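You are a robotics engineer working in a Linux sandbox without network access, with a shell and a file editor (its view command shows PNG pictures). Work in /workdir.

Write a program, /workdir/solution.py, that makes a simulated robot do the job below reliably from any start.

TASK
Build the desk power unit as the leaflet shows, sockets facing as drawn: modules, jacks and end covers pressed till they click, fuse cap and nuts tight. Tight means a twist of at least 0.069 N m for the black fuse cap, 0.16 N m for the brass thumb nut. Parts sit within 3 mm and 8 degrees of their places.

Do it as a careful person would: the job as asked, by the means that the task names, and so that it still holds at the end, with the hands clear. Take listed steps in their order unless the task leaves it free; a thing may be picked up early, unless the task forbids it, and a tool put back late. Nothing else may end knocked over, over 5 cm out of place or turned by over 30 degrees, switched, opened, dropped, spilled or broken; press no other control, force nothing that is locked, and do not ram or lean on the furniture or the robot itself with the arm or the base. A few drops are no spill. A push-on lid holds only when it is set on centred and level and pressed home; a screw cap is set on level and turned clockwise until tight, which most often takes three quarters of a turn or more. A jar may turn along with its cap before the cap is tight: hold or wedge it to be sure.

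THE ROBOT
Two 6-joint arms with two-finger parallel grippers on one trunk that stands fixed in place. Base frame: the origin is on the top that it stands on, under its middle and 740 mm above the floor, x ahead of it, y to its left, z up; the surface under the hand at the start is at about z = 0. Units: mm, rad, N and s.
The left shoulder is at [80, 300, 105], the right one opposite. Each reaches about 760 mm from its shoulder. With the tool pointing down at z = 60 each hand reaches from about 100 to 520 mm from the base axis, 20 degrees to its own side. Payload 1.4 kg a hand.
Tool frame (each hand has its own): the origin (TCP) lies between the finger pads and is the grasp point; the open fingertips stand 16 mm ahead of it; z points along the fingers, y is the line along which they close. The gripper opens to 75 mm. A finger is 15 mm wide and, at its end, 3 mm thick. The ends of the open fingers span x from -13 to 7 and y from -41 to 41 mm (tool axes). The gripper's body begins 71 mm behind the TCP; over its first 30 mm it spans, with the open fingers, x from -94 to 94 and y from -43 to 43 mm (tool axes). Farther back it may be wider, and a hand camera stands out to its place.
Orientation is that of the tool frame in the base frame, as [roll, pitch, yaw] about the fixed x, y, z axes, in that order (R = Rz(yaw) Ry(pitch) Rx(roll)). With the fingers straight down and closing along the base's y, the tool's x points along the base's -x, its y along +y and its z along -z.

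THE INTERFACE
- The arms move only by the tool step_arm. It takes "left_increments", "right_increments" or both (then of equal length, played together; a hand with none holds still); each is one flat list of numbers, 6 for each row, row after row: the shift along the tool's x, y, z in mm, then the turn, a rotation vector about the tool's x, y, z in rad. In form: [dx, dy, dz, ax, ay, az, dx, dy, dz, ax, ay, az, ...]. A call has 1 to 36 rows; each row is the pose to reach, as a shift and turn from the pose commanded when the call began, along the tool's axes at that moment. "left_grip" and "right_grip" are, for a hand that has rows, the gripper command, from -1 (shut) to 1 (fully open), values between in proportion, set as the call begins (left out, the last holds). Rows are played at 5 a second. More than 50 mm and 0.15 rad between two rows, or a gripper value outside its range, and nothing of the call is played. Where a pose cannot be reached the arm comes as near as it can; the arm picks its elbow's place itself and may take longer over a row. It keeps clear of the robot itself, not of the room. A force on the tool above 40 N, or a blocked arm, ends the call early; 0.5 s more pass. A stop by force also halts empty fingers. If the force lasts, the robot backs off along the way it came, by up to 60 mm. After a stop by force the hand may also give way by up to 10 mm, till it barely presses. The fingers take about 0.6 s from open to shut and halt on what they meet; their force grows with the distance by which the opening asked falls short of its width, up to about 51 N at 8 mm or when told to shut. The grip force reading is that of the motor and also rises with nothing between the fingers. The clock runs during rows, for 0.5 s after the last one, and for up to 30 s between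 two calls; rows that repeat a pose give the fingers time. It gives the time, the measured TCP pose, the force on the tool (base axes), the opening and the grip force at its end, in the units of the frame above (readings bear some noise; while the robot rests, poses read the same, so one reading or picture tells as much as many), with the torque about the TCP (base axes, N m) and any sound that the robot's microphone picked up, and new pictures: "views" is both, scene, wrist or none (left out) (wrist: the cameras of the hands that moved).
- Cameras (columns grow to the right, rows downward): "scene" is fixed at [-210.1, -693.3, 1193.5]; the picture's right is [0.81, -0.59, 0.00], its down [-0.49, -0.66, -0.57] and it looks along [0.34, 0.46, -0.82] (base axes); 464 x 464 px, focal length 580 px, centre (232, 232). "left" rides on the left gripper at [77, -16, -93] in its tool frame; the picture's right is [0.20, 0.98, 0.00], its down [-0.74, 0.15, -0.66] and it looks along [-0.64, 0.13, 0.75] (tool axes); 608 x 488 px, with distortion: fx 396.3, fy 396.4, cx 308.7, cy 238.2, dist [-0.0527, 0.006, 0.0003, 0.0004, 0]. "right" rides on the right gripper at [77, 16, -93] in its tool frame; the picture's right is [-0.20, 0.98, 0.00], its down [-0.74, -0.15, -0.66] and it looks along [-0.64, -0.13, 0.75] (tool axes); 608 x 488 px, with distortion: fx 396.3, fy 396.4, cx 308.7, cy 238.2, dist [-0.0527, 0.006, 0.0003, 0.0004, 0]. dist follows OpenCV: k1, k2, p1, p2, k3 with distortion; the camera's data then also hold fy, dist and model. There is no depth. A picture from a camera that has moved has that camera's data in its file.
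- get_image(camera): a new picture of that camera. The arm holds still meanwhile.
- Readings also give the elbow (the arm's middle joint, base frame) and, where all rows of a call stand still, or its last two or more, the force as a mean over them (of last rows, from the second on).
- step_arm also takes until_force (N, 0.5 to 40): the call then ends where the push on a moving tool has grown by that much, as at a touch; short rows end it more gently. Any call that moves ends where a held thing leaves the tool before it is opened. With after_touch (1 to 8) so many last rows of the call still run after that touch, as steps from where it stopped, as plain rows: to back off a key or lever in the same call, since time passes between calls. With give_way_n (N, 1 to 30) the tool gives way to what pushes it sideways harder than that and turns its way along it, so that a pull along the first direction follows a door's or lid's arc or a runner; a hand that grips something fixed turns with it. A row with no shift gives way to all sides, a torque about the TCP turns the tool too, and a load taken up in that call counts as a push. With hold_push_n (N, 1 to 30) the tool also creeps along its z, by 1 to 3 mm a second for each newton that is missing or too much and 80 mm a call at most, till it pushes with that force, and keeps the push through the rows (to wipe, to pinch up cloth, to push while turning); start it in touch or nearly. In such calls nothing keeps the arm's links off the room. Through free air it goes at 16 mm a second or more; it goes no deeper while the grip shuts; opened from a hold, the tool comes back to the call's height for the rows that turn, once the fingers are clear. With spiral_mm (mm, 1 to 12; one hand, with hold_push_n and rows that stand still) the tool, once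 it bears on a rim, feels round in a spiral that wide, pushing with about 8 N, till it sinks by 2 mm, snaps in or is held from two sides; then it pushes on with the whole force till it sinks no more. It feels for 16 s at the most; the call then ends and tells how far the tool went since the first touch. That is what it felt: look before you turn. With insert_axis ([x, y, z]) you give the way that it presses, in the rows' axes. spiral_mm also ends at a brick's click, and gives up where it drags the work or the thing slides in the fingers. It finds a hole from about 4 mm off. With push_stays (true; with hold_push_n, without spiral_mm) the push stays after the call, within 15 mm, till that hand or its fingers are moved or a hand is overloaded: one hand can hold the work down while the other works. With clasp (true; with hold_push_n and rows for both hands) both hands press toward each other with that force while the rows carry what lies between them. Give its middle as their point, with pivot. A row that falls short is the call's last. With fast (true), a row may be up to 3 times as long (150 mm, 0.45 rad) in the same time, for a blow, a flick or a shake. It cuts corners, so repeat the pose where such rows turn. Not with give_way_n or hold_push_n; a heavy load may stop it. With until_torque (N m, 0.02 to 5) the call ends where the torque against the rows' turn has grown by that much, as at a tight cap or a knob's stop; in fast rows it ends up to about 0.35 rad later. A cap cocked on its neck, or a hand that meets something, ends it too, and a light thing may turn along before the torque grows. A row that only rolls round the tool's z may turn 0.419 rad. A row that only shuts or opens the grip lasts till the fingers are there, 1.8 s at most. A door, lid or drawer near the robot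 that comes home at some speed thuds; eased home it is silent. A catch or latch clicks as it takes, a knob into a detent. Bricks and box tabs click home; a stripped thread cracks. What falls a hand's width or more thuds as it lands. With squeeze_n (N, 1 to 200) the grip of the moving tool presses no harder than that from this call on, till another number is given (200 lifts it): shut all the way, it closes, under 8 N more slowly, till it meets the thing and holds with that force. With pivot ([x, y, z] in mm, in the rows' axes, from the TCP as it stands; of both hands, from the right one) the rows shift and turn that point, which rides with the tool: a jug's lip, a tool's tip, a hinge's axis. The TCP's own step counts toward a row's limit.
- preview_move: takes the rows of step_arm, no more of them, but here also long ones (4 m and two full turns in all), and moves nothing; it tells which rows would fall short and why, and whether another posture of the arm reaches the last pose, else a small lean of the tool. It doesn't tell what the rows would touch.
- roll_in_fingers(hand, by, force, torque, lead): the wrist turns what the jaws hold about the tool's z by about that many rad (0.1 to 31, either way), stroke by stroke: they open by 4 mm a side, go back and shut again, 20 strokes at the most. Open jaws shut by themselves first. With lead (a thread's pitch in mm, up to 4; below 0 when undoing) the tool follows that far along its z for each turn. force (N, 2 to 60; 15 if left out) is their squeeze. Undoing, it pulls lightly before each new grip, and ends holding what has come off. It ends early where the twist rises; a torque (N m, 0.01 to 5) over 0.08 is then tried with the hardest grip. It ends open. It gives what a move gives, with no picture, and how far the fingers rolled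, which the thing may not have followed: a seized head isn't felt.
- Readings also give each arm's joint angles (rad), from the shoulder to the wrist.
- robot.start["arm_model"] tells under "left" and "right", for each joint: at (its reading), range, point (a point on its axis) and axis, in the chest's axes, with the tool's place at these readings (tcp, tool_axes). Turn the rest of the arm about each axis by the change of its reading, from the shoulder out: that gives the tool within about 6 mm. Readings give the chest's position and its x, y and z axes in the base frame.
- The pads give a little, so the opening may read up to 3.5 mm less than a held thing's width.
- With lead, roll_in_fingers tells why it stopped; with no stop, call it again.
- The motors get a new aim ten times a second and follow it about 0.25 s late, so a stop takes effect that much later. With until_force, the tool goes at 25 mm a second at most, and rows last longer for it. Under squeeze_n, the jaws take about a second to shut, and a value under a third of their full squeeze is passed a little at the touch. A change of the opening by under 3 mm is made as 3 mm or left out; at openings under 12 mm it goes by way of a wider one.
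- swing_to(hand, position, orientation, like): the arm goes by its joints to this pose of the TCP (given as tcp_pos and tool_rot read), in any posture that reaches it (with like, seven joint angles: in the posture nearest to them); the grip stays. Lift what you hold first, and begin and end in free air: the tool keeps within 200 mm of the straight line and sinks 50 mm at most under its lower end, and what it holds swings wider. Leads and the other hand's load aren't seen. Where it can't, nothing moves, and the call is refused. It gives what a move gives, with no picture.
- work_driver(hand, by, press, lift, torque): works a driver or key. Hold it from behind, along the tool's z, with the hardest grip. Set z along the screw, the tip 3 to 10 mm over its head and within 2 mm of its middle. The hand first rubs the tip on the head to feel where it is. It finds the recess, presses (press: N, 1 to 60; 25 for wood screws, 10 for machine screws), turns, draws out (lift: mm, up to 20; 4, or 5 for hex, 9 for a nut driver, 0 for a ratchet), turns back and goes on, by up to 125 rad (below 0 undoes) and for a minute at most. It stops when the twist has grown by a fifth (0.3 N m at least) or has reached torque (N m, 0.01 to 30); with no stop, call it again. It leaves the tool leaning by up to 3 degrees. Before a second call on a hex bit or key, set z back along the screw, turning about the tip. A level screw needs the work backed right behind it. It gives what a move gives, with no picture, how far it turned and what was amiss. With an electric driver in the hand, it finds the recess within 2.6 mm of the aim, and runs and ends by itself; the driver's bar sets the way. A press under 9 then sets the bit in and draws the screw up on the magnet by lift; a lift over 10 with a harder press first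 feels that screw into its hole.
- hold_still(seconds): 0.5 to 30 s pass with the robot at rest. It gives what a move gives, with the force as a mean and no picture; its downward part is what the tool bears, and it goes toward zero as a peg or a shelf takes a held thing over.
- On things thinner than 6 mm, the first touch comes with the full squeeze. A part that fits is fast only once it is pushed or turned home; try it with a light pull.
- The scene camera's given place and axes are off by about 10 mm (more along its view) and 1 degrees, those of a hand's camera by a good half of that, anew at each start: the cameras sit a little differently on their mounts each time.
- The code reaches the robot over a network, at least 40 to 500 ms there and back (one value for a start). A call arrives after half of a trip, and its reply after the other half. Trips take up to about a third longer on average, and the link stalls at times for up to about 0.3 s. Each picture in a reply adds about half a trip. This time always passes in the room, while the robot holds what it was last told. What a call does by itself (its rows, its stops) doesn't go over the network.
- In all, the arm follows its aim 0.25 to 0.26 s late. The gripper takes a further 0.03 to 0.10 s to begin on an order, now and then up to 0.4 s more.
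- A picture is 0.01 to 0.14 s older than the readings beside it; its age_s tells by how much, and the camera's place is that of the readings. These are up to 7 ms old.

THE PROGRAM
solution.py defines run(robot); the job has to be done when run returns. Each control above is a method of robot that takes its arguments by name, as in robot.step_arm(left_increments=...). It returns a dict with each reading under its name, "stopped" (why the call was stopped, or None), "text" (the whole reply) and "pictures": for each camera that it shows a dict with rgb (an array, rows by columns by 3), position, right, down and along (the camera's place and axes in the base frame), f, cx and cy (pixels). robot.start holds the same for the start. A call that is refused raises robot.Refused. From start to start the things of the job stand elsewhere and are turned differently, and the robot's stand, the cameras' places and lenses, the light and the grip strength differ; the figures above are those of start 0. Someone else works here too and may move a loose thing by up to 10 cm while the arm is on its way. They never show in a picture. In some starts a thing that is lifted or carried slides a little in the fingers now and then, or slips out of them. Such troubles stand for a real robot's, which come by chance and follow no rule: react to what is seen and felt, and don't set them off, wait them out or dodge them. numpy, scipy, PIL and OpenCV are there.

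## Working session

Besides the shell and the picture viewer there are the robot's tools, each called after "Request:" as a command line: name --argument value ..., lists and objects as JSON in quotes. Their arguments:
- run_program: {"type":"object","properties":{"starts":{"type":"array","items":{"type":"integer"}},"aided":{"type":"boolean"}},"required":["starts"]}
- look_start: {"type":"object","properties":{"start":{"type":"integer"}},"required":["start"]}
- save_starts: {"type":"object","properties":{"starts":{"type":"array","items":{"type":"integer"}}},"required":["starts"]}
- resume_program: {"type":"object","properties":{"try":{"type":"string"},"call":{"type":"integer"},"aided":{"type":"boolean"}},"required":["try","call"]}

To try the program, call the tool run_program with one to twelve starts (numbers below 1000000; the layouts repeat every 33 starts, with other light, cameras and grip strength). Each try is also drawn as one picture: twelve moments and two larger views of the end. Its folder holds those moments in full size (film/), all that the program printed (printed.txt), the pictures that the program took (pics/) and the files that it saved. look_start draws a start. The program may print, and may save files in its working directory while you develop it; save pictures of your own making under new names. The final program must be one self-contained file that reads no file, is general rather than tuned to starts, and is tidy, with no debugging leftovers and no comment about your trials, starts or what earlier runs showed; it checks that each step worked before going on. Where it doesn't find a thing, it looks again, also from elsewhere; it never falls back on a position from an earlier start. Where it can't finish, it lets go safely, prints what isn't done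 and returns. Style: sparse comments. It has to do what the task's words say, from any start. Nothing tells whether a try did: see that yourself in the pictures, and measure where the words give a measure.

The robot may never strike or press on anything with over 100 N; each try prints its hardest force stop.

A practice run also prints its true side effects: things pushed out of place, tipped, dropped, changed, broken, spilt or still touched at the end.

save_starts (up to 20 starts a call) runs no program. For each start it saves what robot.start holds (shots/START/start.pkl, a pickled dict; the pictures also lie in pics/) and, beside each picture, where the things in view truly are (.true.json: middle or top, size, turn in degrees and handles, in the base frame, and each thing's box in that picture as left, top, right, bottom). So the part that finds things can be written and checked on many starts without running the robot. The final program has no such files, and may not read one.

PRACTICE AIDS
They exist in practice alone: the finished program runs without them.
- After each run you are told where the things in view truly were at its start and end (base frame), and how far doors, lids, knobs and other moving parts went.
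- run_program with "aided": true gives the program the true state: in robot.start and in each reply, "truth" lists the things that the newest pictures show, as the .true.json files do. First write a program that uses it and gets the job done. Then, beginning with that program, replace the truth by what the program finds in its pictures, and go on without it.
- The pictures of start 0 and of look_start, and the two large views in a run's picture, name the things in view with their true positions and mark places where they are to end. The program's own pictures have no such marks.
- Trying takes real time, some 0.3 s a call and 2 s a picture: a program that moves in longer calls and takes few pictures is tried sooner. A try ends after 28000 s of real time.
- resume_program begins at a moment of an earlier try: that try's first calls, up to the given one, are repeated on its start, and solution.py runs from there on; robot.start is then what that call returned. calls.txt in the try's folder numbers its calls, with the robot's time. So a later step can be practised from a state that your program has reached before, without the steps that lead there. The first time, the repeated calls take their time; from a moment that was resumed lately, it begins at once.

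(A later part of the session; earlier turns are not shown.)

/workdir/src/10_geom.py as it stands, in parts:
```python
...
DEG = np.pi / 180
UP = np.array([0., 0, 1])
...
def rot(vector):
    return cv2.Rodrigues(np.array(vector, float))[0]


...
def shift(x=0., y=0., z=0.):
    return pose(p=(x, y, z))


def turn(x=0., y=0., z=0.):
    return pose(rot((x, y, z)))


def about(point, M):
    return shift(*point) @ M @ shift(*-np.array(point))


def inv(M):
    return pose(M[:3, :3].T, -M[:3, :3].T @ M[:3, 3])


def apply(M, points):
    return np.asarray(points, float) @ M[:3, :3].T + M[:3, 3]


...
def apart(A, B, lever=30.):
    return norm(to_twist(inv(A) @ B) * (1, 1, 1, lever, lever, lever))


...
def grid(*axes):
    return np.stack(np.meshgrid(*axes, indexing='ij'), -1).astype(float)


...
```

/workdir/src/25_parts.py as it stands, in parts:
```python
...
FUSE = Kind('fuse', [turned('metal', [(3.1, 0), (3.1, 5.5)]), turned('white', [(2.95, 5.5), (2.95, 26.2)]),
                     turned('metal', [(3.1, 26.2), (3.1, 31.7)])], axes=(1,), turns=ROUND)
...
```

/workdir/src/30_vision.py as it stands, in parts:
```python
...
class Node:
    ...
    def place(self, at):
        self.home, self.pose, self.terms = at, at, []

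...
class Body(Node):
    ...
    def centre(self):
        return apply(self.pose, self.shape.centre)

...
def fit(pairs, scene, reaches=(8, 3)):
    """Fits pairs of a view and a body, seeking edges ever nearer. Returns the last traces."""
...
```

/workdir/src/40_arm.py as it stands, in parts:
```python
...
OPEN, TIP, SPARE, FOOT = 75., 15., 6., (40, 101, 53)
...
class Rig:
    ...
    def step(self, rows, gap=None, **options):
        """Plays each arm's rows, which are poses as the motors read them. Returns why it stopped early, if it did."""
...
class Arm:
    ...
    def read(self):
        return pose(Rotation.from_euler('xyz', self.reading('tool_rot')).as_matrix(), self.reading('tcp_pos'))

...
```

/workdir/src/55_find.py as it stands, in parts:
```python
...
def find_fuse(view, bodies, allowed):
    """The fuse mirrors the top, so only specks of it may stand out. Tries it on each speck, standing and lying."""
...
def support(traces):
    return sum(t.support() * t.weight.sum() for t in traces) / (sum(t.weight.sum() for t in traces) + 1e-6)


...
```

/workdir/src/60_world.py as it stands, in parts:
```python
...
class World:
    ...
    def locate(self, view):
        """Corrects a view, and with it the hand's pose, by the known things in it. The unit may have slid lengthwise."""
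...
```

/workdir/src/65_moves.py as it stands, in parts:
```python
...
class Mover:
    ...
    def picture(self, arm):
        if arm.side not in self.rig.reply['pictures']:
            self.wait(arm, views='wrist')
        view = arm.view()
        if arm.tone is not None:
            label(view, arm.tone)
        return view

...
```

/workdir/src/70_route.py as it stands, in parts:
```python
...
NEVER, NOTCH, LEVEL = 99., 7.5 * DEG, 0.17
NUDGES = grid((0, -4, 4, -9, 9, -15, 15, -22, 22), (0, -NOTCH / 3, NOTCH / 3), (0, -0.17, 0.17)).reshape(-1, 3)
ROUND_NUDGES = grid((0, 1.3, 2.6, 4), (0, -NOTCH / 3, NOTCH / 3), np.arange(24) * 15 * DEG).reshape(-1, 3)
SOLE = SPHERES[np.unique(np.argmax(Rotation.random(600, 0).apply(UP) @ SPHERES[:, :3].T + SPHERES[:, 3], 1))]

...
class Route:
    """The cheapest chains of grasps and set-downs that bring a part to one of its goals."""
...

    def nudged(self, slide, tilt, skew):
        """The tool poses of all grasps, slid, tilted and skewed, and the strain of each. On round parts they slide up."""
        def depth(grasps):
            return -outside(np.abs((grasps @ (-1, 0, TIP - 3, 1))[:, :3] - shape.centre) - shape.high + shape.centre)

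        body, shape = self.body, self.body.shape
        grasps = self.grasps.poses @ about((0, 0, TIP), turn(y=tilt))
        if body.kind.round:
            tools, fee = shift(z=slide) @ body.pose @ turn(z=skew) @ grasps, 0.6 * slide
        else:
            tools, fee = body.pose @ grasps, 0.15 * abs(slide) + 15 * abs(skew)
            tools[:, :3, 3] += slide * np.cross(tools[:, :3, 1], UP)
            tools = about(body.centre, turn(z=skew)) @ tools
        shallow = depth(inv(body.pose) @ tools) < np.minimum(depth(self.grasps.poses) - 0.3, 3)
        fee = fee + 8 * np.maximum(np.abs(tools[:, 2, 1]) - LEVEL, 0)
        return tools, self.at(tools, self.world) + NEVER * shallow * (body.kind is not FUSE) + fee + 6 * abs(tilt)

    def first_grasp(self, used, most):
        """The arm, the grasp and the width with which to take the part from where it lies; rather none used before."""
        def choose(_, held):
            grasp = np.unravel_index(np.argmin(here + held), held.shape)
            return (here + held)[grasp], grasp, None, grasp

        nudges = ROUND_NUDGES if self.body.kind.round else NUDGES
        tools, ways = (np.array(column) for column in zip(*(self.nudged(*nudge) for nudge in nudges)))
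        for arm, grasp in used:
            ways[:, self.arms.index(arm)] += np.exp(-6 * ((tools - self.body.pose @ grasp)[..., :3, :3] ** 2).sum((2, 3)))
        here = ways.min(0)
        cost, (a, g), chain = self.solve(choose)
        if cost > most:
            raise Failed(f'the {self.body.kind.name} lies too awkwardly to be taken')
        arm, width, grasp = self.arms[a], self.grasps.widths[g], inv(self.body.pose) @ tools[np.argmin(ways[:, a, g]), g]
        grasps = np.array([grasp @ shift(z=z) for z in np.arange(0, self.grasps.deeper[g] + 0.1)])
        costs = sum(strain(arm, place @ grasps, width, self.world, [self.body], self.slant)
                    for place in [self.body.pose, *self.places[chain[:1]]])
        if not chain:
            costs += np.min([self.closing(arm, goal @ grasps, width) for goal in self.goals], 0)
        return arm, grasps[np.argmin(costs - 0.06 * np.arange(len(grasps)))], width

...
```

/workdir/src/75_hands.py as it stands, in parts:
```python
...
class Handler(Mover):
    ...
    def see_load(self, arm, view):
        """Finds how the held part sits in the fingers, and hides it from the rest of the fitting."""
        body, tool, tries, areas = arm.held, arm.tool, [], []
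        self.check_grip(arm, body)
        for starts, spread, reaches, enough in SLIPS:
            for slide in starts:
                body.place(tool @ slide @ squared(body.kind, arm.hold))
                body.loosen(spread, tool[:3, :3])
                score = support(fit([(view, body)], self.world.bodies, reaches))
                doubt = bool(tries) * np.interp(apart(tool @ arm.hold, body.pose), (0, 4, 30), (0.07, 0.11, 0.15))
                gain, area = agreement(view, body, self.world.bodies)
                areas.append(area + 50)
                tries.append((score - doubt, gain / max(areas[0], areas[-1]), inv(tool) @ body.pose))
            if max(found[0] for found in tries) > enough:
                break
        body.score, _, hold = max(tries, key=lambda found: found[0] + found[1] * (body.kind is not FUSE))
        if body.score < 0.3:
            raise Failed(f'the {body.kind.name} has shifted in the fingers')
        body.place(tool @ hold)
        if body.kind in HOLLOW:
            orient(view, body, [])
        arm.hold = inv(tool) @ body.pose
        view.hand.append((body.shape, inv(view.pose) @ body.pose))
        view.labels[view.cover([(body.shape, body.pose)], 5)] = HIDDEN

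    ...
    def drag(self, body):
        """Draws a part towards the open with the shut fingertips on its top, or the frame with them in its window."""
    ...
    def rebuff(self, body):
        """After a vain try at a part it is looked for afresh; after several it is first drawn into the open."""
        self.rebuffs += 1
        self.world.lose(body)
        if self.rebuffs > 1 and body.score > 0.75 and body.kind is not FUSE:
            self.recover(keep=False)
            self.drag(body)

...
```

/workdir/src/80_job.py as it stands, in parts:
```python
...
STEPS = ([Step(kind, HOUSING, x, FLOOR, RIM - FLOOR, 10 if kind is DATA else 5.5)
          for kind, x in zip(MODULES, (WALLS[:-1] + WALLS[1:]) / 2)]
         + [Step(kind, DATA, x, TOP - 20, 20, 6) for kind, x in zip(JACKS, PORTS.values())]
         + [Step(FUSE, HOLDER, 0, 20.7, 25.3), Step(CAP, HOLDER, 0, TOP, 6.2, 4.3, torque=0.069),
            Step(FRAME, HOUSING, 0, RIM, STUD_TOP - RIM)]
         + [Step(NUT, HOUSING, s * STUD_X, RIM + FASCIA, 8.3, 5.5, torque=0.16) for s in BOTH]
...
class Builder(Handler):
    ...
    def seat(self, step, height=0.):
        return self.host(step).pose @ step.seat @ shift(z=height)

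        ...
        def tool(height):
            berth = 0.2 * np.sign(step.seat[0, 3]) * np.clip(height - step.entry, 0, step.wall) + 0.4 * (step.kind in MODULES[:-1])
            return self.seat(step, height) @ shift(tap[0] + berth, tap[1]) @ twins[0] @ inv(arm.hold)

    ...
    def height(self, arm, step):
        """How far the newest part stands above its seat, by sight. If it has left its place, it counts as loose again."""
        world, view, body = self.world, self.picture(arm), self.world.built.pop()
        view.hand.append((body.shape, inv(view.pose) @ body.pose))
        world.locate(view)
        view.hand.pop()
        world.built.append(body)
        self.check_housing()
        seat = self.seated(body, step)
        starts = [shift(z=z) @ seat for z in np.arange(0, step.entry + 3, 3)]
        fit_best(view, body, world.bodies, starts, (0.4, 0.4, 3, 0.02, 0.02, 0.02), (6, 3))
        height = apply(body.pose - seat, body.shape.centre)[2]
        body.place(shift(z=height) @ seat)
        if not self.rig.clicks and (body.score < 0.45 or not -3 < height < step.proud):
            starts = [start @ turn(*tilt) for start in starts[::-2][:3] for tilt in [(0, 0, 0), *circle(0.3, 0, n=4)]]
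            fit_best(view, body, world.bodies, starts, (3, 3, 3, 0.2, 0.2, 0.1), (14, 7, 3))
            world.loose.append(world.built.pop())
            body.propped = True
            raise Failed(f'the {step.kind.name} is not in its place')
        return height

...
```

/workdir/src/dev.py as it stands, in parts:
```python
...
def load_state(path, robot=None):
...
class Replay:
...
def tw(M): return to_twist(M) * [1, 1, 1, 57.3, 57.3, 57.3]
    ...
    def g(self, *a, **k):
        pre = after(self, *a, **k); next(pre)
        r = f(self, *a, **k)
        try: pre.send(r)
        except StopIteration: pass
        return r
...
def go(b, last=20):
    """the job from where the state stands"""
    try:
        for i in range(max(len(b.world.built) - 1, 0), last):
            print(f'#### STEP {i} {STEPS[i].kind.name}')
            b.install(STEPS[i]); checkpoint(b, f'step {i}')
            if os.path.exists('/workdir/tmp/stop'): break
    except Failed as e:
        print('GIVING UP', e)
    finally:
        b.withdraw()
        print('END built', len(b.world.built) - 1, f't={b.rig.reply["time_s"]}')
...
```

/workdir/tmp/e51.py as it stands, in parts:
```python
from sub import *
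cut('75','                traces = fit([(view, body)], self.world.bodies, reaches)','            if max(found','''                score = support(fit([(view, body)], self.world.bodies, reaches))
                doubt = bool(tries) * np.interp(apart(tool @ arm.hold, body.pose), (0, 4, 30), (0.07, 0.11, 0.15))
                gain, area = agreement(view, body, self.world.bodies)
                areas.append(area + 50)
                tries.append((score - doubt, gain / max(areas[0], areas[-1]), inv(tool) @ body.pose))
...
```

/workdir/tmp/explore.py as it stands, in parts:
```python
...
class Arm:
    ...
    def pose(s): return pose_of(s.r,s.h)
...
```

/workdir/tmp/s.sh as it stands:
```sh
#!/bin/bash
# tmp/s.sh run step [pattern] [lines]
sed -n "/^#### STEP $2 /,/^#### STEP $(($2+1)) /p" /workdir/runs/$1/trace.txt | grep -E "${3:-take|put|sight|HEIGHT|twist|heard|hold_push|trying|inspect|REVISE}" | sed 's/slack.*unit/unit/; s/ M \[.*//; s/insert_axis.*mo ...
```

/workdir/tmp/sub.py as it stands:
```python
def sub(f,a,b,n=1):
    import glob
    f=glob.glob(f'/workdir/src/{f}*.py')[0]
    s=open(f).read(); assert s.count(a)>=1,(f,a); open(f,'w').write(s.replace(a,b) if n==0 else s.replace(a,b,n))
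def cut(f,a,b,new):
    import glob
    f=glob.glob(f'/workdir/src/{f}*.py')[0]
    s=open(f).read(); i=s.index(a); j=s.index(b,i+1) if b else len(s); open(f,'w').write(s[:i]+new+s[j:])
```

View /workdir/tmp/m.png

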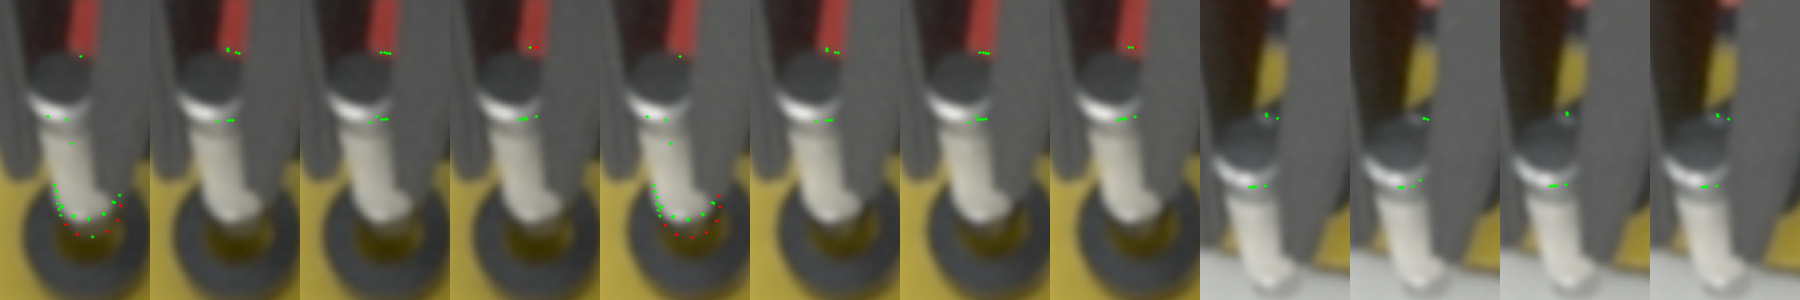

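```bash
cd /workdir/tmp && python3 - <<'E'
exec(open('sub.py').read())
sub('75',"""                score = support(fit([(view, body)], self.world.bodies, reaches))
                doubt = bool(tries) * np.interp(apart(tool @ arm.hold, body.pose), (0, 4, 30), (0.07, 0.11, 0.15))
""","""                traces = fit([(view, body)], self.world.bodies, reaches)
                doubt = np.interp(apart(tool @ arm.hold, body.pose), (0, 4, 30), (0.07, 0.11, 0.15))
                doubt += np.interp(sum(t.weight.sum() for t in traces), (2, 12), (0.45, 0))
""")
sub('75',"tries.append((score - doubt, gain","tries.append((support(traces) - doubt * bool(tries), gain")
import glob,re,numpy as np
rows=[]
for f in sorted(glob.glob('/workdir/runs/04[2-9]_*/trace.txt')+glob.glob('/workdir/runs/05*/trace.txt')):
    s=open(f).read()
    if '#### STEP 13' not in s: continue
    L=s.split('#### STEP 13')[1].split('#### STEP')[0].split('\n')
    for i,l in enumerate(L):
        if "wait () {'views'" in l and 'glide' in L[i-1] and any('sight' in x for x in L[i:i+5]):
            num=lambda x,k:[float(v) for v in re.findall(r'-?\d+\.?\d*',x.split(k)[1])]
            sg=next(x for x in L[i:i+5] if 'sight' in x)
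            rows.append((f.split('/')[3],num(L[i-1],'miss')[2],num(L[i-1],' F ')[2],num(sg,'sight')[2],'not in its' in ''.join(L[i:i+12])))
a=np.array([r[1:4] for r in rows]); print(len(a),np.percentile(a,[0,10,50,90,97,100],axis=0).T.round(1))
print([r for r in rows if r[1]>1.5 or r[4]])
E
cat > q15.py <<'E'
exec(open('/workdir/tmp/lib.py').read())
for n in (453,454):
    b=load_state(f'rp_052_start557/at_{n}.pkl'); arm=b.last; h=arm.hold; b.see_load(arm,b.picture(arm)); print(n,arm.held.score,tw(arm.hold@inv(h)))
for n in (471,473,481):
    b=load_state(f'rp_052_start557/at_{n}.pkl'); w=b.world; view=b.picture(b.last); w.locate(view)
    print(n,[(x.kind.name,x.centre.round(),x.propped) for x in w.loose], b.block_tries, b.rebuffs)
    F=find_fuse(view,w.bodies,w.on_top); print([(x.centre.round(1),x.pose[:3,2].round(2)) for x in F])
    if F:
        w.loose+=F; step=STEPS[13]; r=Route(w,b.rig.arms,F[0],b.seat(step,step.inside)@step.kind.twins[::2],step.lean)
        tools,ways=(np.array(c) for c in zip(*(r.nudged(*n) for n in ROUND_NUDGES)))
        print('  here',np.sort(ways.min(0),1)[:,:8].round(1), 'final',r.final.min(1))
        try: print(r.first_grasp([],50)[0].side)
        except Failed as e: print(e)
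E
QUIET=1 python3 q15.py
```

```text
52 [[-1.3 -0.4  0.4  1.3  5.5  7.2]
 [-0.3  0.2  0.8  1.9  5.7  9.5]
 [16.1 16.9 17.8 18.7 25.6 33.7]]
[('049_start21', 6.2, 7.7, 25.1, False), ('051_start525', 4.9, 9.5, 33.7, False), ('051_start525', 7.2, 2.4, 26.1, False), ('052_start557', 2.8, 3.9, 20.2, True)]
453 0.7703403827480654 [ 0.   -0.14 -0.    0.03  0.07  0.01]
454 0.7083378559550261 [ 0.01 -0.04  0.   -0.    0.09 -0.  ]
471 [('fascia frame', array([391.,  67.,   8.]), False), ('wooden block', array([471., -31.,   8.]), False), ('fuse cap', array([ 498., -208.,   10.]), False), ('thumb nut', array([465.,  56.,   7.]), False), ('thumb nut', array([473., 177.,   7.]), False), ('end cover', array([487., 485.,   9.]), False), ('end cover', array([533., 612.,   9.]), False)] 0 0
[(array([237.7, 294.5,   3.2]), array([-0.97,  0.23,  0.  ]))]
  here [[99. 99. 99. 99. 99. 99. 99. 99.]
 [99. 99. 99. 99. 99. 99. 99. 99.]] final [ 0.01 99.  ]
no hand can bring the fuse to its place
473 [('fascia frame', array([391.,  68.,   8.]), False), ('wooden block', array([471., -31.,   8.]), False), ('fuse cap', array([ 498., -208.,   10.]), False), ('thumb nut', array([465.,  56.,   7.]), False), ('thumb nut', array([473., 177.,   7.]), False), ('end cover', array([487., 485.,   9.]), False), ('end cover', array([533., 612.,   9.]), False)] 0 2
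[(array([236.5, 294.8,   3.2]), array([-0.96,  0.28,  0.  ]))]
  here [[99. 99. 99. 99. 99. 99. 99. 99.]
 [99. 99. 99. 99. 99. 99. 99. 99.]] final [ 0.01 99.  ]
no hand can bring the fuse to its place
481 [('fascia frame', array([391.,  66.,   8.]), False), ('wooden block', array([471., -31.,   8.]), False), ('fuse cap', array([ 498., -208.,   10.]), False), ('thumb nut', array([465.,  56.,   7.]), False), ('thumb nut', array([473., 177.,   7.]), False), ('end cover', array([487., 485.,   9.]), False), ('end cover', array([533., 612.,   9.]), False)] 0 10
[(array([236.4, 293.8,   3.2]), array([-0.97,  0.25,  0.  ]))]
  here [[99. 99. 99. 99. 99. 99. 99. 99.]
 [99. 99. 99. 99. 99. 99. 99. 99.]] final [ 0.01 99.  ]
no hand can bring the fuse to its place
```

```bash
cd /workdir/tmp && cat > q16.py <<'E'
exec(open('/workdir/tmp/lib.py').read())
b=load_state(f'rp_052_start557/at_481.pkl'); w=b.world; view=b.picture(b.last); w.locate(view)
F=find_fuse(view,w.bodies,w.on_top); w.loose+=F; f=F[0]; p0=f.pose; step=STEPS[13]
r=Route(w,b.rig.arms,f,b.seat(step,step.inside)@step.kind.twins[::2],step.lean)
def best(p):
    f.place(p); k=np.argmin([abs((p@turn(z=s))[2,1]) for s in np.arange(24)*15*DEG])
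    ways=np.array([r.nudged(*n)[1] for n in ROUND_NUDGES if abs((p@turn(z=n[2]))[2,1])<.2]); return ways.min((0,2)).round(1)
ax=p0[:3,2]*-np.sign(p0[0,2])
for d in (0,10,20,30,40,60): print('along',d,best(shift(*ax*d)@p0))
for a in (-60,-45,-30,-15,15,30,45,60,75): print('yaw',a,best(about(apply(p0,FUSE.shape.centre),turn(z=a*DEG))@p0))
print('other side', [best(shift(96+d)@p0) for d in (0,10,20)])
E
QUIET=1 python3 q16.py; sed -n 1,94p ../src/62_propped.py
```

```text
along 0 [99. 99.]
along 10 [99. 99.]
along 20 [99. 99.]
along 30 [99. 99.]
along 40 [99. 99.]
along 60 [99. 99.]
yaw -60 [ 0.7 99. ]
yaw -45 [ 0.7 99. ]
yaw -30 [ 0.7 99. ]
yaw -15 [ 5. 99.]
yaw 15 [99. 99.]
yaw 30 [ 4.4 99. ]
yaw 45 [ 1.3 99. ]
yaw 60 [ 0.6 99. ]
yaw 75 [ 0.7 99. ]
other side [array([ 0.6, 99. ]), array([ 0.6, 99. ]), array([ 1., 99.])]
# ---------------------------------------------------------------- parts that have fallen onto other things

CUBE_TURNS = Rotation.create_group('O').as_matrix()
SURROUNDS = grid(np.arange(-136, 137, 8), np.arange(-136, 137, 8), (15, 35, 55)).reshape(-1, 3)


class Colouring:
    """By how much the colours of some views go better with a part in front of the known things than without it."""
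    GRAIN, MISFIT = 3, MISFIT * np.where(MISFIT > 0.38, 1, 0.3)

    def __init__(self, shape, views, scene):
        half, ticks, skin, self.maps = shape.high - shape.centre, np.arange(-2.5, 3) / 3, [], []
        for axis, sign in itertools.product(range(3), BOTH):
            eye = 1e5 * sign * np.eye(3)[axis]
            rays = unit(half * np.roll(grid([0], ticks, ticks).reshape(-1, 3), axis, 1) - eye)
            hits = zip(rays, *shape.cast(shape.centre + eye, rays))
            skin += [(eye + ray * far, normal * half.mean() / half[axis], paint) for ray, far, normal, paint in hits if far < np.inf]
        self.points, self.faces, self.paints = (np.array(column) for column in zip(*skin))
        for view in views:
            pixels = grid(*[np.arange(1, n + 1, self.GRAIN) for n in view.size])
            depths, _, paints, _ = view.cast(pixels.reshape(-1, 2), scene)
            self.maps.append((view, depths.reshape(pixels.shape[:2]), paints.reshape(pixels.shape[:2])))

    def gains(self, turns, centres):
        """The gain in each view, for many attitudes and centres of the part."""
        points, faces = centres[:, None] + self.points @ turns.transpose(0, 2, 1), self.faces @ turns.transpose(0, 2, 1)
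        gains = []
        for view, depths, paints in self.maps:
            pixels, rays = view.project(points), view.eye - points
            at, labels = tuple(np.int32(pixels.clip(0, view.size - 1) / self.GRAIN).transpose(2, 0, 1)), view.label_at(pixels)
            areas = np.maximum((faces * rays).sum(2), 0) * (norm(rays) < depths[at] + 2) * 500 ** 2 / norm(rays) ** 3
            gains.append((areas * (MISFIT[paints[at], labels] - self.MISFIT[self.paints, labels])).mean(1))
        return np.array(gains)


def attitudes(lost, dice, count):
    """Ways in which a part may have come to lie. The frame is too long to turn much as it falls."""
    tilts = dice.normal(size=(count, 3))
    if lost.kind is FRAME:
        return lost.pose[:3, :3] @ Rotation.from_rotvec(tilts * (0.3, 0.04, 0.08)).as_matrix()
    rests = dice.choice(spins(48), count) @ dice.choice(lost.kind.rests, count)
    return Rotation.from_rotvec(tilts * dice.uniform(0, 0.5, (count, 1))).as_matrix() @ rests[:, :3, :3]


def shaken(colouring, turns, centres, radius, dice):
    """Shakes attitudes and centres towards where the colours suit them. Returns the better third."""
    best = np.full(len(turns), -np.inf)
    for size in np.geomspace(1, 0.2, 40):
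        tilts = Rotation.from_rotvec(dice.normal(size=centres.shape) * (1.5, 1.5, 7) * size / radius).as_matrix()
        tried = tilts @ turns, dice.normal(centres, 6 * size)
        gains = colouring.gains(*tried).sum(0)
        better = gains > best
        turns[better], centres[better], best[better] = tried[0][better], tried[1][better], gains[better]
    chosen = np.argsort(-best)[:len(best) // 3]
    return turns[chosen], centres[chosen]


def find_propped(world, lost, views, dice):
    """Seeks a lost part in any attitude on and against the things round it: first by its colours, then by its edges."""
    def best(poses, shown, reaches):
        rivals = compare([Body(lost.kind, at, propped=True) for at in poses], shown, scene, reaches) if poses else []
        return sorted((pair for pair in rivals if credible(pair[1])), key=lambda pair: -pair[0])[:4]

    def credible(body):
        points = body.centre + colouring.points @ body.pose[:3, :3].T
        solid = [other for other in scene if other.kind not in (HOUSING, HOLDER, DATA) and lost.kind is not FRAME]
        resting = points[:, 2].min() > -3 and np.minimum(world.distance(points, scene, 9), points[:, 2]).min() < 6
        shown = max(np.mean(view.label_at(view.project(points)) > 0) for view in views)
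        return resting and shown > 0.6 and not any(overlap(body, other) for other in solid)

    shape, half = lost.shape, lost.shape.high - lost.shape.centre
    spots, reach = lost.centre * (1, 1, 0) + SURROUNDS, min(shape.radius, 50)
    spots = spots[(np.abs(world.distance(spots, world.bodies, reach) + 2) < reach) & (at_cells(world.top, spots) > 0)]
    views = sorted(views, key=lambda view: -sharpness(spots - view.eye) @ (view.label_at(view.project(spots)) > 0))[:5]
    colouring, nearness = Colouring(shape, views, world.bodies), 1 - norm((spots - lost.centre)[:, :2]) / 250
    gains = np.max([colouring.gains(R[None], spots).sum(0) for R in attitudes(lost, dice, 12)], 0) * nearness
    if gains.max(initial=0) < 0.03:
        return []
    spot = spots[np.argmax(gains * dice.uniform(0.5, 1, len(gains)))]
    if len(views) < 5:
        world.doubt(spot, 60)
    turns, centres = shaken(colouring, attitudes(lost, dice, 600), np.tile(spot, (600, 1)), shape.radius, dice)
    views = [views[i] for i in np.argsort(-colouring.gains(turns, centres).sum(1))[:3]]
    scene = near(world.bodies, spot, 90 + shape.radius)
    rough = best([pose(R, centre) @ shift(*-shape.centre) for R, centre in zip(turns, centres)], views[:2], (20, 10, 4))
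    flips = [about(shape.centre, pose(R)) for R in CUBE_TURNS if np.abs(np.abs(R @ half) - half).max() < 3]
    for score, body in best([body.pose @ flip for _, body in rough for flip in flips], views, (12, 6, 3)):
        gain = colouring.gains(body.pose[None, :3, :3], body.centre[None]).sum()
        if gain > 0.03 and support(fit([(view, body) for view in views], scene, (3,))) > 0.75:
            body.merit, body.score = 0.5, score
            return [body]
    return []
```

```bash
cd /workdir/tmp && python3 - <<'E'
exec(open('sub.py').read())
sub('70',"""ROUND_NUDGES = grid((0, 1.3, 2.6, 4), (0, -NOTCH / 3, NOTCH / 3), np.arange(24) * 15 * DEG).reshape(-1, 3)
""","""ROUND_NUDGES = grid((0, 1.3, 2.6, 4), (0, -NOTCH / 3, NOTCH / 3), [0], np.arange(24) * 15 * DEG).reshape(-1, 4)
FUSE_NUDGES = np.vstack([ROUND_NUDGES + (0, 0, skew, 0) for skew in (0, -0.55, 0.55)])
""")
sub('70',"def nudged(self, slide, tilt, skew):","def nudged(self, slide, tilt, skew, spin=0):")
sub('70',"""            tools, fee = shift(z=slide) @ body.pose @ turn(z=skew) @ grasps, 0.6 * slide
""","""            tips, fee = shift(z=slide) @ body.pose @ turn(z=spin) @ grasps @ shift(z=TIP), 0.6 * slide + 7 * abs(skew)
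            tips[:, :3, :3] = rot(skew * UP) @ tips[:, :3, :3]
            tools = tips @ shift(z=-TIP)
""")
sub('70',"nudges = ROUND_NUDGES if self.body.kind.round else NUDGES","nudges = FUSE_NUDGES if self.body.kind is FUSE else ROUND_NUDGES if self.body.kind.round else NUDGES")
sub('75',"if self.rebuffs > 1 and body.score > 0.75 and body.kind is not FUSE:","if self.rebuffs > 1 and (abs(body.pose[2, 2]) < 0.3 if body.kind is FUSE else body.score > 0.75):")
E
cat > q17.py <<'E'
exec(open('/workdir/tmp/lib.py').read())
b=load_state(f'rp_052_start557/at_481.pkl'); w=b.world; view=b.picture(b.last); w.locate(view)
F=find_fuse(view,w.bodies,w.on_top); w.loose+=F; f=F[0]; p0=f.pose; step=STEPS[13]
c=apply(p0,FUSE.shape.centre)
class Stop(Exception): pass
def tr(arm,tool,gap): print('   drag',arm.side,tool[:3,2].round(2),tool[:3,1].round(2)); raise Stop
b.travel=tr; b.make_way=lambda a:0
wall=w.built[0].pose[0,3]
for name,p in [('as is',p0)]+[(f'par {x} {y}',shift(wall+x-c[0],y-c[1])@about(c,turn(z=np.pi/2-np.arctan2(p0[1,2],p0[0,2])))@p0) for y in (295,150) for x in (-32.2,-37,-42,32.2,37,42)]:
    f.place(p); t=time.time()
    r=Route(w,b.rig.arms,f,b.seat(step,step.inside)@step.kind.twins[::2],step.lean)
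    try: a,g,_=r.first_grasp([],50); print(name,a.side,f'{r.cost:.1f}',g[:3,1].round(2),round(time.time()-t,1))
    except Failed as e:
        print(name,e)
        try: b.drag(f); print('   no drag')
        except Stop: pass
E
python3 q17.py | grep -v "^ take\|DRAG"; cat ../src/x8.py; cat resume.txt
```

```text
as is left 8.3 [0.   0.85 0.52] 1.4
par -32.2 295 no hand can bring the fuse to its place
   no drag
par -37 295 no hand can bring the fuse to its place
   no drag
par -42 295 the fuse lies too awkwardly to be taken
   drag left [ 0.  0. -1.] [-1. -0.  0.]
par 32.2 295 no hand can bring the fuse to its place
   no drag
par 37 295 no hand can bring the fuse to its place
   drag left [-0.2   0.   -0.98] [0. 1. 0.]
par 42 295 no hand can bring the fuse to its place
   drag left [ 0.  0. -1.] [0. 1. 0.]
par -32.2 150 no hand can bring the fuse to its place
   no drag
par -37 150 no hand can bring the fuse to its place
   drag left [ 0.34  0.   -0.94] [0.94 0.   0.34]
par -42 150 no hand can bring the fuse to its place
   drag left [ 0.   -0.2  -0.98] [1. 0. 0.]
par 32.2 150 no hand can bring the fuse to its place
   no drag
par 37 150 no hand can bring the fuse to its place
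   drag left [-0.34 -0.   -0.94] [ 0.94  0.   -0.34]
par 42 150 no hand can bring the fuse to its place
   drag left [ 0.  0. -1.] [1. 0. 0.]


def run(robot):
    with Log():
        go(resume(robot), int(open('/workdir/tmp/last.txt').read()))
/workdir/runs/037_start315/ck_473.pkl
```

```bash
cd /workdir && echo "/workdir/tmp/rp_052_start557/at_481.pkl" > tmp/resume.txt && echo 15 > tmp/last.txt && ./mk x8
```

```text
(no output)
```

Request:
resume_program --try "052_start557" --call 481

```text
start 557: the program ran to its end; ended at 1432 s after 77 calls; force stops 0; side effects: none; picture: runs/053_start557/film.png
truly, at the start (base frame, mm): cartridge fuse middle [472.0, -31.0, 21.0], turned -96.0 degrees; fascia frame middle [391.0, 67.0, 9.0], turned -93.0 degrees; black switch module middle [480.0, 244.0, 11.0], turned -124.0 degrees; yellow fuse module middle [315.0, 432.0, 11.0], turned -133.0 degrees; white socket module middle [157.0, 489.0, 20.0], turned -174.0 degrees; white socket module middle [404.0, 399.0, 20.0], turned -99.0 degrees; black data module middle [323.0, -372.0, 20.0], turned -107.0 degrees; blue number module middle [572.0, -166.0, 11.0], turned 104.0 degrees; blue data jack middle [293.0, -239.0, 7.0], turned -171.0 degrees; green data jack middle [385.0, -196.0, 7.0], turned -14.0 degrees; orange data jack middle [408.0, -275.0, 7.0], turned -81.0 degrees; purple data jack middle [297.0, -141.0, 7.0], turned -101.0 degrees; black fuse cap middle [500.0, -207.0, 10.0], turned 152.0 degrees; brass thumb nut middle [473.0, 177.0, 7.0], turned 158.0 degrees; black end cover middle [485.0, 485.0, 9.0], turned 2.0 degrees; brass thumb nut middle [465.0, 56.0, 7.0], turned 3.0 degrees
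truly, at the end (base frame, mm): fascia frame middle [391.0, 67.0, 9.0], turned -93.0 degrees; black switch module middle [284.0, 317.0, 28.0], turned -90.0 degrees; yellow fuse module middle [284.0, 294.0, 29.0], turned -91.0 degrees; white socket module middle [284.0, 261.0, 26.0], turned -90.0 degrees; white socket module middle [284.0, 171.0, 26.0], turned -90.0 degrees; white socket module middle [284.0, 216.0, 26.0], turned -90.0 degrees; red socket module middle [284.0, 126.0, 26.0], turned -91.0 degrees; grey charger module middle [284.0, 92.0, 26.0], turned 90.0 degrees; black data module middle [284.0, 35.0, 26.0], turned -90.0 degrees; blue number module middle [284.0, -21.0, 26.0], turned -89.0 degrees; blue data jack middle [284.0, 67.0, 42.0], turned 90.0 degrees; green data jack middle [284.0, 46.0, 42.0], turned 89.0 degrees; orange data jack middle [284.0, 25.0, 42.0], turned -90.0 degrees; purple data jack middle [284.0, 4.0, 42.0], turned 90.0 degrees; black fuse cap middle [284.0, 294.0, 56.0], turned 135.0 degrees; black end cover middle [485.0, 485.0, 9.0], turned 2.0 degrees
```

```bash
cd /workdir; tmp/s.sh 053_start557 13 'take|put|inspect|trying|DRAG|short|reach|GIVING|stopped|HEIGHT|heard|load|wait|sight' 60 150 | cut -c1-150; tail -1 runs/053_start557/trace.txt; echo; for d in runs/052_*; do for s in 16 17; do echo -n "$(basename $d | cut -c10-)/$s: "; tmp/s.sh $(basename $d) $s 'take thumb|forced|trying' 60 150 | awk '/take/{for(i=1;i<=NF;i++) if($i=="up") printf "%s ",$(i+1)} /forced/{printf "D "} /trying/ && !/left the tool/{printf "[%s] ",$0}'; echo; done; done | cut -c1-220
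```

```text
 take fuse at [236. 294. 3.] up 0.0 left tilt 35 w 6 cost 8.3 via [[200.0, 500.0]]
 483 inspect fuse True [ 0. 0.02 0.01 0.1 0. -0. ] fuse 1.29
 485 wait (5, 0) {'squeeze_n': 15} moved [ 0.1 -0.6 0.6] gap 5.2 17.3 F [-0.7, -2.2, 1.1]
 486 load gap -1.1 sup 0.73 moved [ 0.44 1.03 1.9 -1.05 0.04 1.49]
 put [200. 500. 0.] up 1.0 tipped 8 tilt -47
 [487] left hand out of reach, approached as far as the arm can: row 15 (row 15: the arm would meet the robot's body; short by 12.0 mm and 0.122 rad)
trying again: the left hand fell short
 489 wait () {'views': 'wrist'} moved [-0. -0. 0.1] gap 5.2 16.6 F [0.0, 1.0, -0.7]
 489 load gap -1.1 sup 0.75 moved [-0.19 -1.68 -0.05 0.18 0.01 -0.25]
 put [200. 500. 0.] up 1.0 tipped 8 tilt -47
 490 load gap -1.1 sup 0.76 moved [ 0.06 1.76 0.01 -0.07 0.01 0.1 ]
 take fuse at [199. 500. 16.] up 1.0 left tilt 0 w 6 cost 0.0 via []
 494 inspect fuse True [-2.9 0.28 0. 0. 0. 0.22] fuse 0.66
 497 wait (5, 0) {'squeeze_n': 15} moved [-0.3 0.2 0.5] gap 5.2 16.8 F [-1.7, 0.1, -0.4]
 498 load gap -0.9 sup 0.80 moved [-0.34 0.5 -0.11 -0.03 -0.06 0. ]
 499 load gap -0.9 sup 0.81 moved [-0.11 -0.03 -0.04 0. -0.01 0. ]
 499 sight [ 1.5 -1.5 40.8] tilt [-0. -0.5]
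 500 load gap -0.9 sup 0.91 moved [-0.01 0.07 -0.01 -0.03 0.03 0. ]
 500 sight [ 0.6 -0.6 28. ] tilt [-0.1 -0.1]
 507 wait () {'views': 'wrist'} moved [ 0. 0. -0.1] gap 5.4 16.7 F [2.9, -0.4, -0.2]
 507 load gap -0.9 sup 0.93 moved [-0.05 -0.07 -0.02 0.05 0.02 0. ]
 507 sight [-0.2 0.7 16.5] tilt [-0.1 -0. ]
 510 HEIGHT fuse 0.9 sup 0.83 unit 0.90 [284.3 147.6 -90.2]
END built 15 t=1432.2

529/16: 1.0 D 1.0 D 1.0 1.0 
529/17: 1.0 D 1.0 -1.0 D 1.0 -1.0 -1.0 0.0 1.0 
549/16: 1.0 D 1.0 D 1.0 
549/17: 1.0 D 1.0 -1.0 D 1.0 -1.0 0.0 1.0 
550/16: 1.0 D 1.0 D 1.0 1.0 
550/17: 1.0 D 1.0 D 1.0 
551/16: 1.0 D 1.0 D 1.0 1.0 
551/17: 1.0 -1.0 D 0.0 D 1.0 
552/16: 1.0 D 1.0 D 1.0 1.0 
552/17: 1.0 -1.0 1.0 -1.0 D 1.0 -1.0 D 1.0 -1.0 0.0 1.0 
554/16: 1.0 D 1.0 D 1.0 1.0 
554/17: 1.0 -1.0 D 1.0 -1.0 D 1.0 -1.0 0.0 1.0 
555/16: 1.0 D 1.0 D 1.0 
555/17: 1.0 D 0.0 D 1.0 -1.0 0.0 1.0 
557/16: 
557/17: 
559/16: 
559/17: 
560/16: 1.0 D 1.0 D 1.0 -1.0 0.0 0.0 1.0 [trying again: the thumb nut hangs askew] 1.0 
560/17: 1.0 D 1.0 -1.0 D 1.0 
```

```bash
cd /workdir && for d in 529 549 550 551 552 554 555 560; do awk -v d=$d '/^#### STEP/{s=$3" "$4} /trying again|looking from/ && !/^trying again: the held thing left the tool/{print d, s, substr($0,1,130)}' runs/052_start$d/trace.txt; done; grep -n -B6 -A3 "40 N\|force on the tool" runs/052_start554/trace.txt | cut -c1-200 | head -30; tmp/s.sh 052_start560 16 'take|put|trying|load|sight' 100 150 | tail -32 | head -22
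```

```text
529 14 fuse trying again: stopped in row 24 (left hand): the held thing left the tool; the commanded pose is now the measured one
529 14 fuse trying again: the housing is not where it was
529 17 thumb trying again: stopped in row 20 (right hand): the held thing left the tool; the commanded pose is now the measured one
550 14 fuse trying again: the fuse cap hangs askew
551 14 fuse trying again: the fuse cap could not be taken as it is needed
552 17 thumb trying again: stopped in row 6 (left hand): the held thing left the tool; the commanded pose is now the measured one
554 0 switch trying again: the right hand fell short
554 0 switch trying again: the right hand fell short
554 0 switch trying again: the right hand fell short
554 18 end trying again: stopped in row 4 (left hand): the force on the tool passed its limit at 40 N (the readings are from after the stop);
555 8 number trying again: the left hand fell short
560 14 fuse trying again: the fuse cap could not be taken as it is needed
560 14 fuse trying again: the fuse cap could not be taken as it is needed
560 16 thumb trying again: the thumb nut hangs askew
1325-  779 glide [282.7 375.3  53.8] miss [0.1 0.6 0.3] [0.2 0.5 0.2] F [-0.4, 0.6, 1.1]
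1326-  781 glide [282.7 375.3  76.1] miss [ 0.   0.2 -1.9] [-0.  0.  0.] F [0.5, 0.4, -1.8]
1327-  781 HEIGHT end cover 0.1 sup 0.95 slack [-1.6  0.1  0.8 -0.2  0.4 -0. ] unit 0.86 [282.3 148.9 -90. ]
1328-  782 travel l [283. 370.  75.] miss [ 0.5 -0.4  0.4]
1329-  782 HEIGHT end cover 0.3 sup 0.92 slack [ 0.6 -0.7  0.3  0.   0.2 -0.3] unit 0.93 [282.5 148.5 -90.1]
1330-  783 glide [282.4 369.7  62.7] miss [-0.5 -0.3  0.5] [-0.1  0.2  0.3] F [0.9, 1.1, 2.0]
1331:   [784] heard: snap | stopped in row 4 (left hand): the force on the tool passed its limit at 40 N (the readings are from after the stop); the commanded pose is now the measured one
1332:trying again: stopped in row 4 (left hand): the force on the tool passed its limit at 40 N (the readings are from after the stop); the commanded pose is now the measured one
1333-  786 glide [280.6 369.8 102.9] miss [-0.6 -0.6 -0.5] [-0.   0.4  0.1] F [0.5, 0.4, -1.7]
1334-  787 glide [283.  369.9  63.7] miss [ 0.1 -0.1  1.4] [ 0.1  0.2 -0.1] F [-0.4, -0.3, 2.1]
1335-  788 wait (12,) {'hold_push_n': 30, 'insert_axis': [-0.0018557320357163924, 0.003985091161217093, 0.9999903376068435]} moved [-3.3 -0.4 -6.8] gap 37.2 0.1 F [2.9, -5.6, 29.8]
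 put [140. -60. 0.] up 1.0 tipped 0 tilt 7
trying again: the held thing left the tool
 take thumb nut at [146. -66. 7.] up 1.0 left tilt 0 w 25 cost 0.0 via []
 620 load gap -1.8 sup 0.72 moved [0.01 0.45 0.05 0.04 0.09 0. ]
trying again: the held thing left the tool
 take thumb nut at [ 161. -107. 7.] up 1.0 left tilt 0 w 25 cost 0.2 via []
 take thumb nut at [ 158. -109. 7.] up -1.0 right tilt -45 w 25 cost 7.8 via [[297.0, -326.0], [140.0, -60.0]]
 633 load gap -1.4 sup 0.72 moved [-1. 0.11 1.58 -0.21 2.94 0.26]
 put [ 297. -326. 12.] up 0.0 tipped 8 tilt 34
 634 load gap -1.4 sup 0.83 moved [-0.07 -0.12 -0.07 0.16 -0.26 -0.19]
 take thumb nut at [ 300. -319. 12.] up 0.0 right tilt 37 w 25 cost 2.0 via [[140.0, -60.0]]
 take thumb nut at [ 292. -316. 12.] up 0.0 right tilt 37 w 25 cost 3.1 via [[140.0, -60.0]]
 642 load gap -1.1 sup 0.83 moved [-0.49 -0.3 -0.21 -0. 0.36 0.01]
 put [140. -60. 0.] up 1.0 tipped 8 tilt -45
 643 load gap -1.1 sup 0.83 moved [-0.05 0.02 -0.03 0. 0.07 0.01]
 take thumb nut at [140. -60. 7.] up 1.0 left tilt 0 w 25 cost 0.0 via []
 652 load gap -1.1 sup 0.73 moved [-0.19 0.49 -0.01 0.03 0.18 0.01]
 653 load gap -1.1 sup 0.94 moved [-0.04 -0.01 0.01 -0.01 0.1 0.03]
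 653 sight [ 1.2 2.1 21.6] tilt [0.6 0.4]
trying again: the thumb nut hangs askew
 take thumb nut at [140. -57. 7.] up 1.0 left tilt 0 w 25 cost 0.1 via []
 664 load gap -1.1 sup 0.70 moved [-0.47 0.42 -0.06 0.03 0.22 0. ]
```

```bash
cd /workdir && tmp/s.sh 052_start560 14 'take|put|trying|inspect|forced|DRAG' 200 140 | sed 's/fuse cap //g; s/inspect /i /; s/ w 21//' | cut -c1-110 | head -48; echo; tmp/s.sh 052_start551 14 'take|put|trying|inspect|forced|DRAG' 200 140 | sed 's/fuse cap //g; s/inspect /i /; s/ w 21//' | cut -c1-110 | head -30
```

```text
 take at [ 333. -481. 10.] up 1.0 right tilt 7 cost 1.2 via [[140.0, -60.0]]
 472 i True [0. 0. 0. 0. 0. 0.19] 1.16
 put [140. -60. 0.] up 1.0 tipped 0 tilt 7
leant: forced drop at [209. -99. 83.]
trying again: the held thing left the tool
 take at [ 231. -100. 10.] up -1.0 right tilt 37 cost 5.5 via [[295.0, -328.0], [140.0, -60.0]]
 484 i True [-0. 0.01 0. -0. 0. -1.57] 1.14
 put [ 295. -328. 10.] up 0.0 tipped 8 tilt -45
 put [140. -60. 0.] up 1.0 tipped 0 tilt 38
 put [ 295. -328. 10.] up 0.0 tipped 8 tilt -45
 put [140. -60. 0.] up 1.0 tipped 0 tilt 38
 put [ 295. -328. 10.] up 0.0 tipped 8 tilt -45
 put [140. -60. 0.] up 1.0 tipped 0 tilt 37
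 put [ 295. -328. 10.] up 0.0 tipped 8 tilt -45
 put [140. -60. 0.] up 1.0 tipped 0 tilt 37
 put [ 295. -328. 10.] up 0.0 tipped 8 tilt -45
 put [140. -60. 0.] up 1.0 tipped 0 tilt 37
 put [ 295. -328. 10.] up 0.0 tipped 8 tilt -45
 put [140. -60. 0.] up 1.0 tipped 0 tilt 37
trying again: the could not be taken as it is needed
 put [ 295. -328. 10.] up 0.0 tipped 8 tilt -45
 put [140. -60. 0.] up 1.0 tipped 0 tilt 37
 put [ 295. -328. 10.] up 0.0 tipped 8 tilt -45
 put [140. -60. 0.] up 1.0 tipped 0 tilt 37
 put [ 295. -328. 10.] up 0.0 tipped 8 tilt -45
 put [140. -60. 0.] up 1.0 tipped 0 tilt 37
 put [ 295. -328. 10.] up 0.0 tipped 8 tilt -45
 put [140. -60. 0.] up 1.0 tipped 0 tilt 37
 put [ 295. -328. 10.] up 0.0 tipped 8 tilt -45
 put [140. -60. 0.] up 1.0 tipped 0 tilt 37
 put [ 295. -328. 10.] up 0.0 tipped 8 tilt -45
 put [140. -60. 0.] up 1.0 tipped 0 tilt 37
trying again: the could not be taken as it is needed
 take at [ 231. -102. 10.] up -1.0 left tilt -45 cost 5.4 via [[175.0, 132.0], [260.0, 440.0]]
 525 i True [-0. 0.03 0. 0. -0. 2.35] 1.05
 put [175. 132. 10.] up 0.0 tipped 8 tilt 37
 take at [179. 140. 10.] up 0.0 left tilt -45 cost 1.8 via [[260.0, 440.0]]
 535 i True [ 0. 0.01 -0.02 0.03 0. -0. ] 1.07
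 put [260. 440. 0.] up 1.0 tipped 8 tilt 38
 take at [261. 439. 10.] up 1.0 left tilt 0 cost 0.1 via []
 545 i True [0.01 0.02 0. 0. 0. 2.7 ] 1.11

 take at [ 429. -245. 10.] up 1.0 right tilt 7 cost 1.2 via [[140.0, -60.0]]
 397 i True [-0. -0. 0. 0. 0. 2.28] 1.12
 put [140. -60. 0.] up 1.0 tipped 0 tilt 8
leant: forced drop at [179. -66. 90.]
trying again: the held thing left the tool
 take at [243. -52. 10.] up 1.0 left tilt 2 cost 1.0 via []
 408 i False [ 0.12 -0.33 0. 0. 0. -4.51] 1.15
 take at [241. -52. 10.] up -1.0 left tilt 37 cost 5.4 via [[232.0, 565.0], [200.0, 500.0]]
 409 i True [-0. -0. 0. 0. 0. 1.44] 1.17
 put [232. 565. 10.] up 0.0 tipped 8 tilt -45
 put [200. 500. 0.] up 1.0 tipped 0 tilt 37
 put [232. 565. 10.] up 0.0 tipped 8 tilt -45
 put [200. 500. 0.] up 1.0 tipped 0 tilt 37
 put [232. 565. 10.] up 0.0 tipped 8 tilt -46
 put [200. 500. 0.] up 1.0 tipped 0 tilt 37
 take at [203. 500. 10.] up 1.0 left tilt 0 cost 0.1 via []
 424 i False [ 0.01 0.01 19.5 -4.17 179.97 0. ] 1.14
 take at [203. 499. 10.] up -1.0 left tilt -45 cost 5.3 via [[208.0, 495.0], [200.0, 500.0]]
 425 i True [0. 0.01 0. 0. 0. 1.32] 1.24
 put [208. 495. 10.] up 0.0 tipped 8 tilt 37
 take at [200. 500. 10.] up 0.0 left tilt 37 cost 1.8 via [[200.0, 500.0]]
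 433 i False [ 0. -0.48 0.04 -1.38 0. 0. ] 1.14
 take at [198. 495. 10.] up 0.0 left tilt -45 cost 1.9 via [[200.0, 500.0]]
 434 i False [ 0. -0.12 -0.23 -0.33 0. 0. ] 1.17
 take at [200. 498. 10.] up 0.0 left tilt 37 cost 2.7 via [[200.0, 500.0]]
 435 i True [ 0. 0.04 0.01 0.19 0. -0. ] 1.13
 put [200. 500. 0.] up 1.0 tipped 8 tilt -45
trying again: the could not be taken as it is needed
 take at [200. 498. 10.] up 1.0 left tilt 0 cost 0.1 via []
 446 i True [-0.04 -0.01 0. 0. 0. 5.31] 1.16
```

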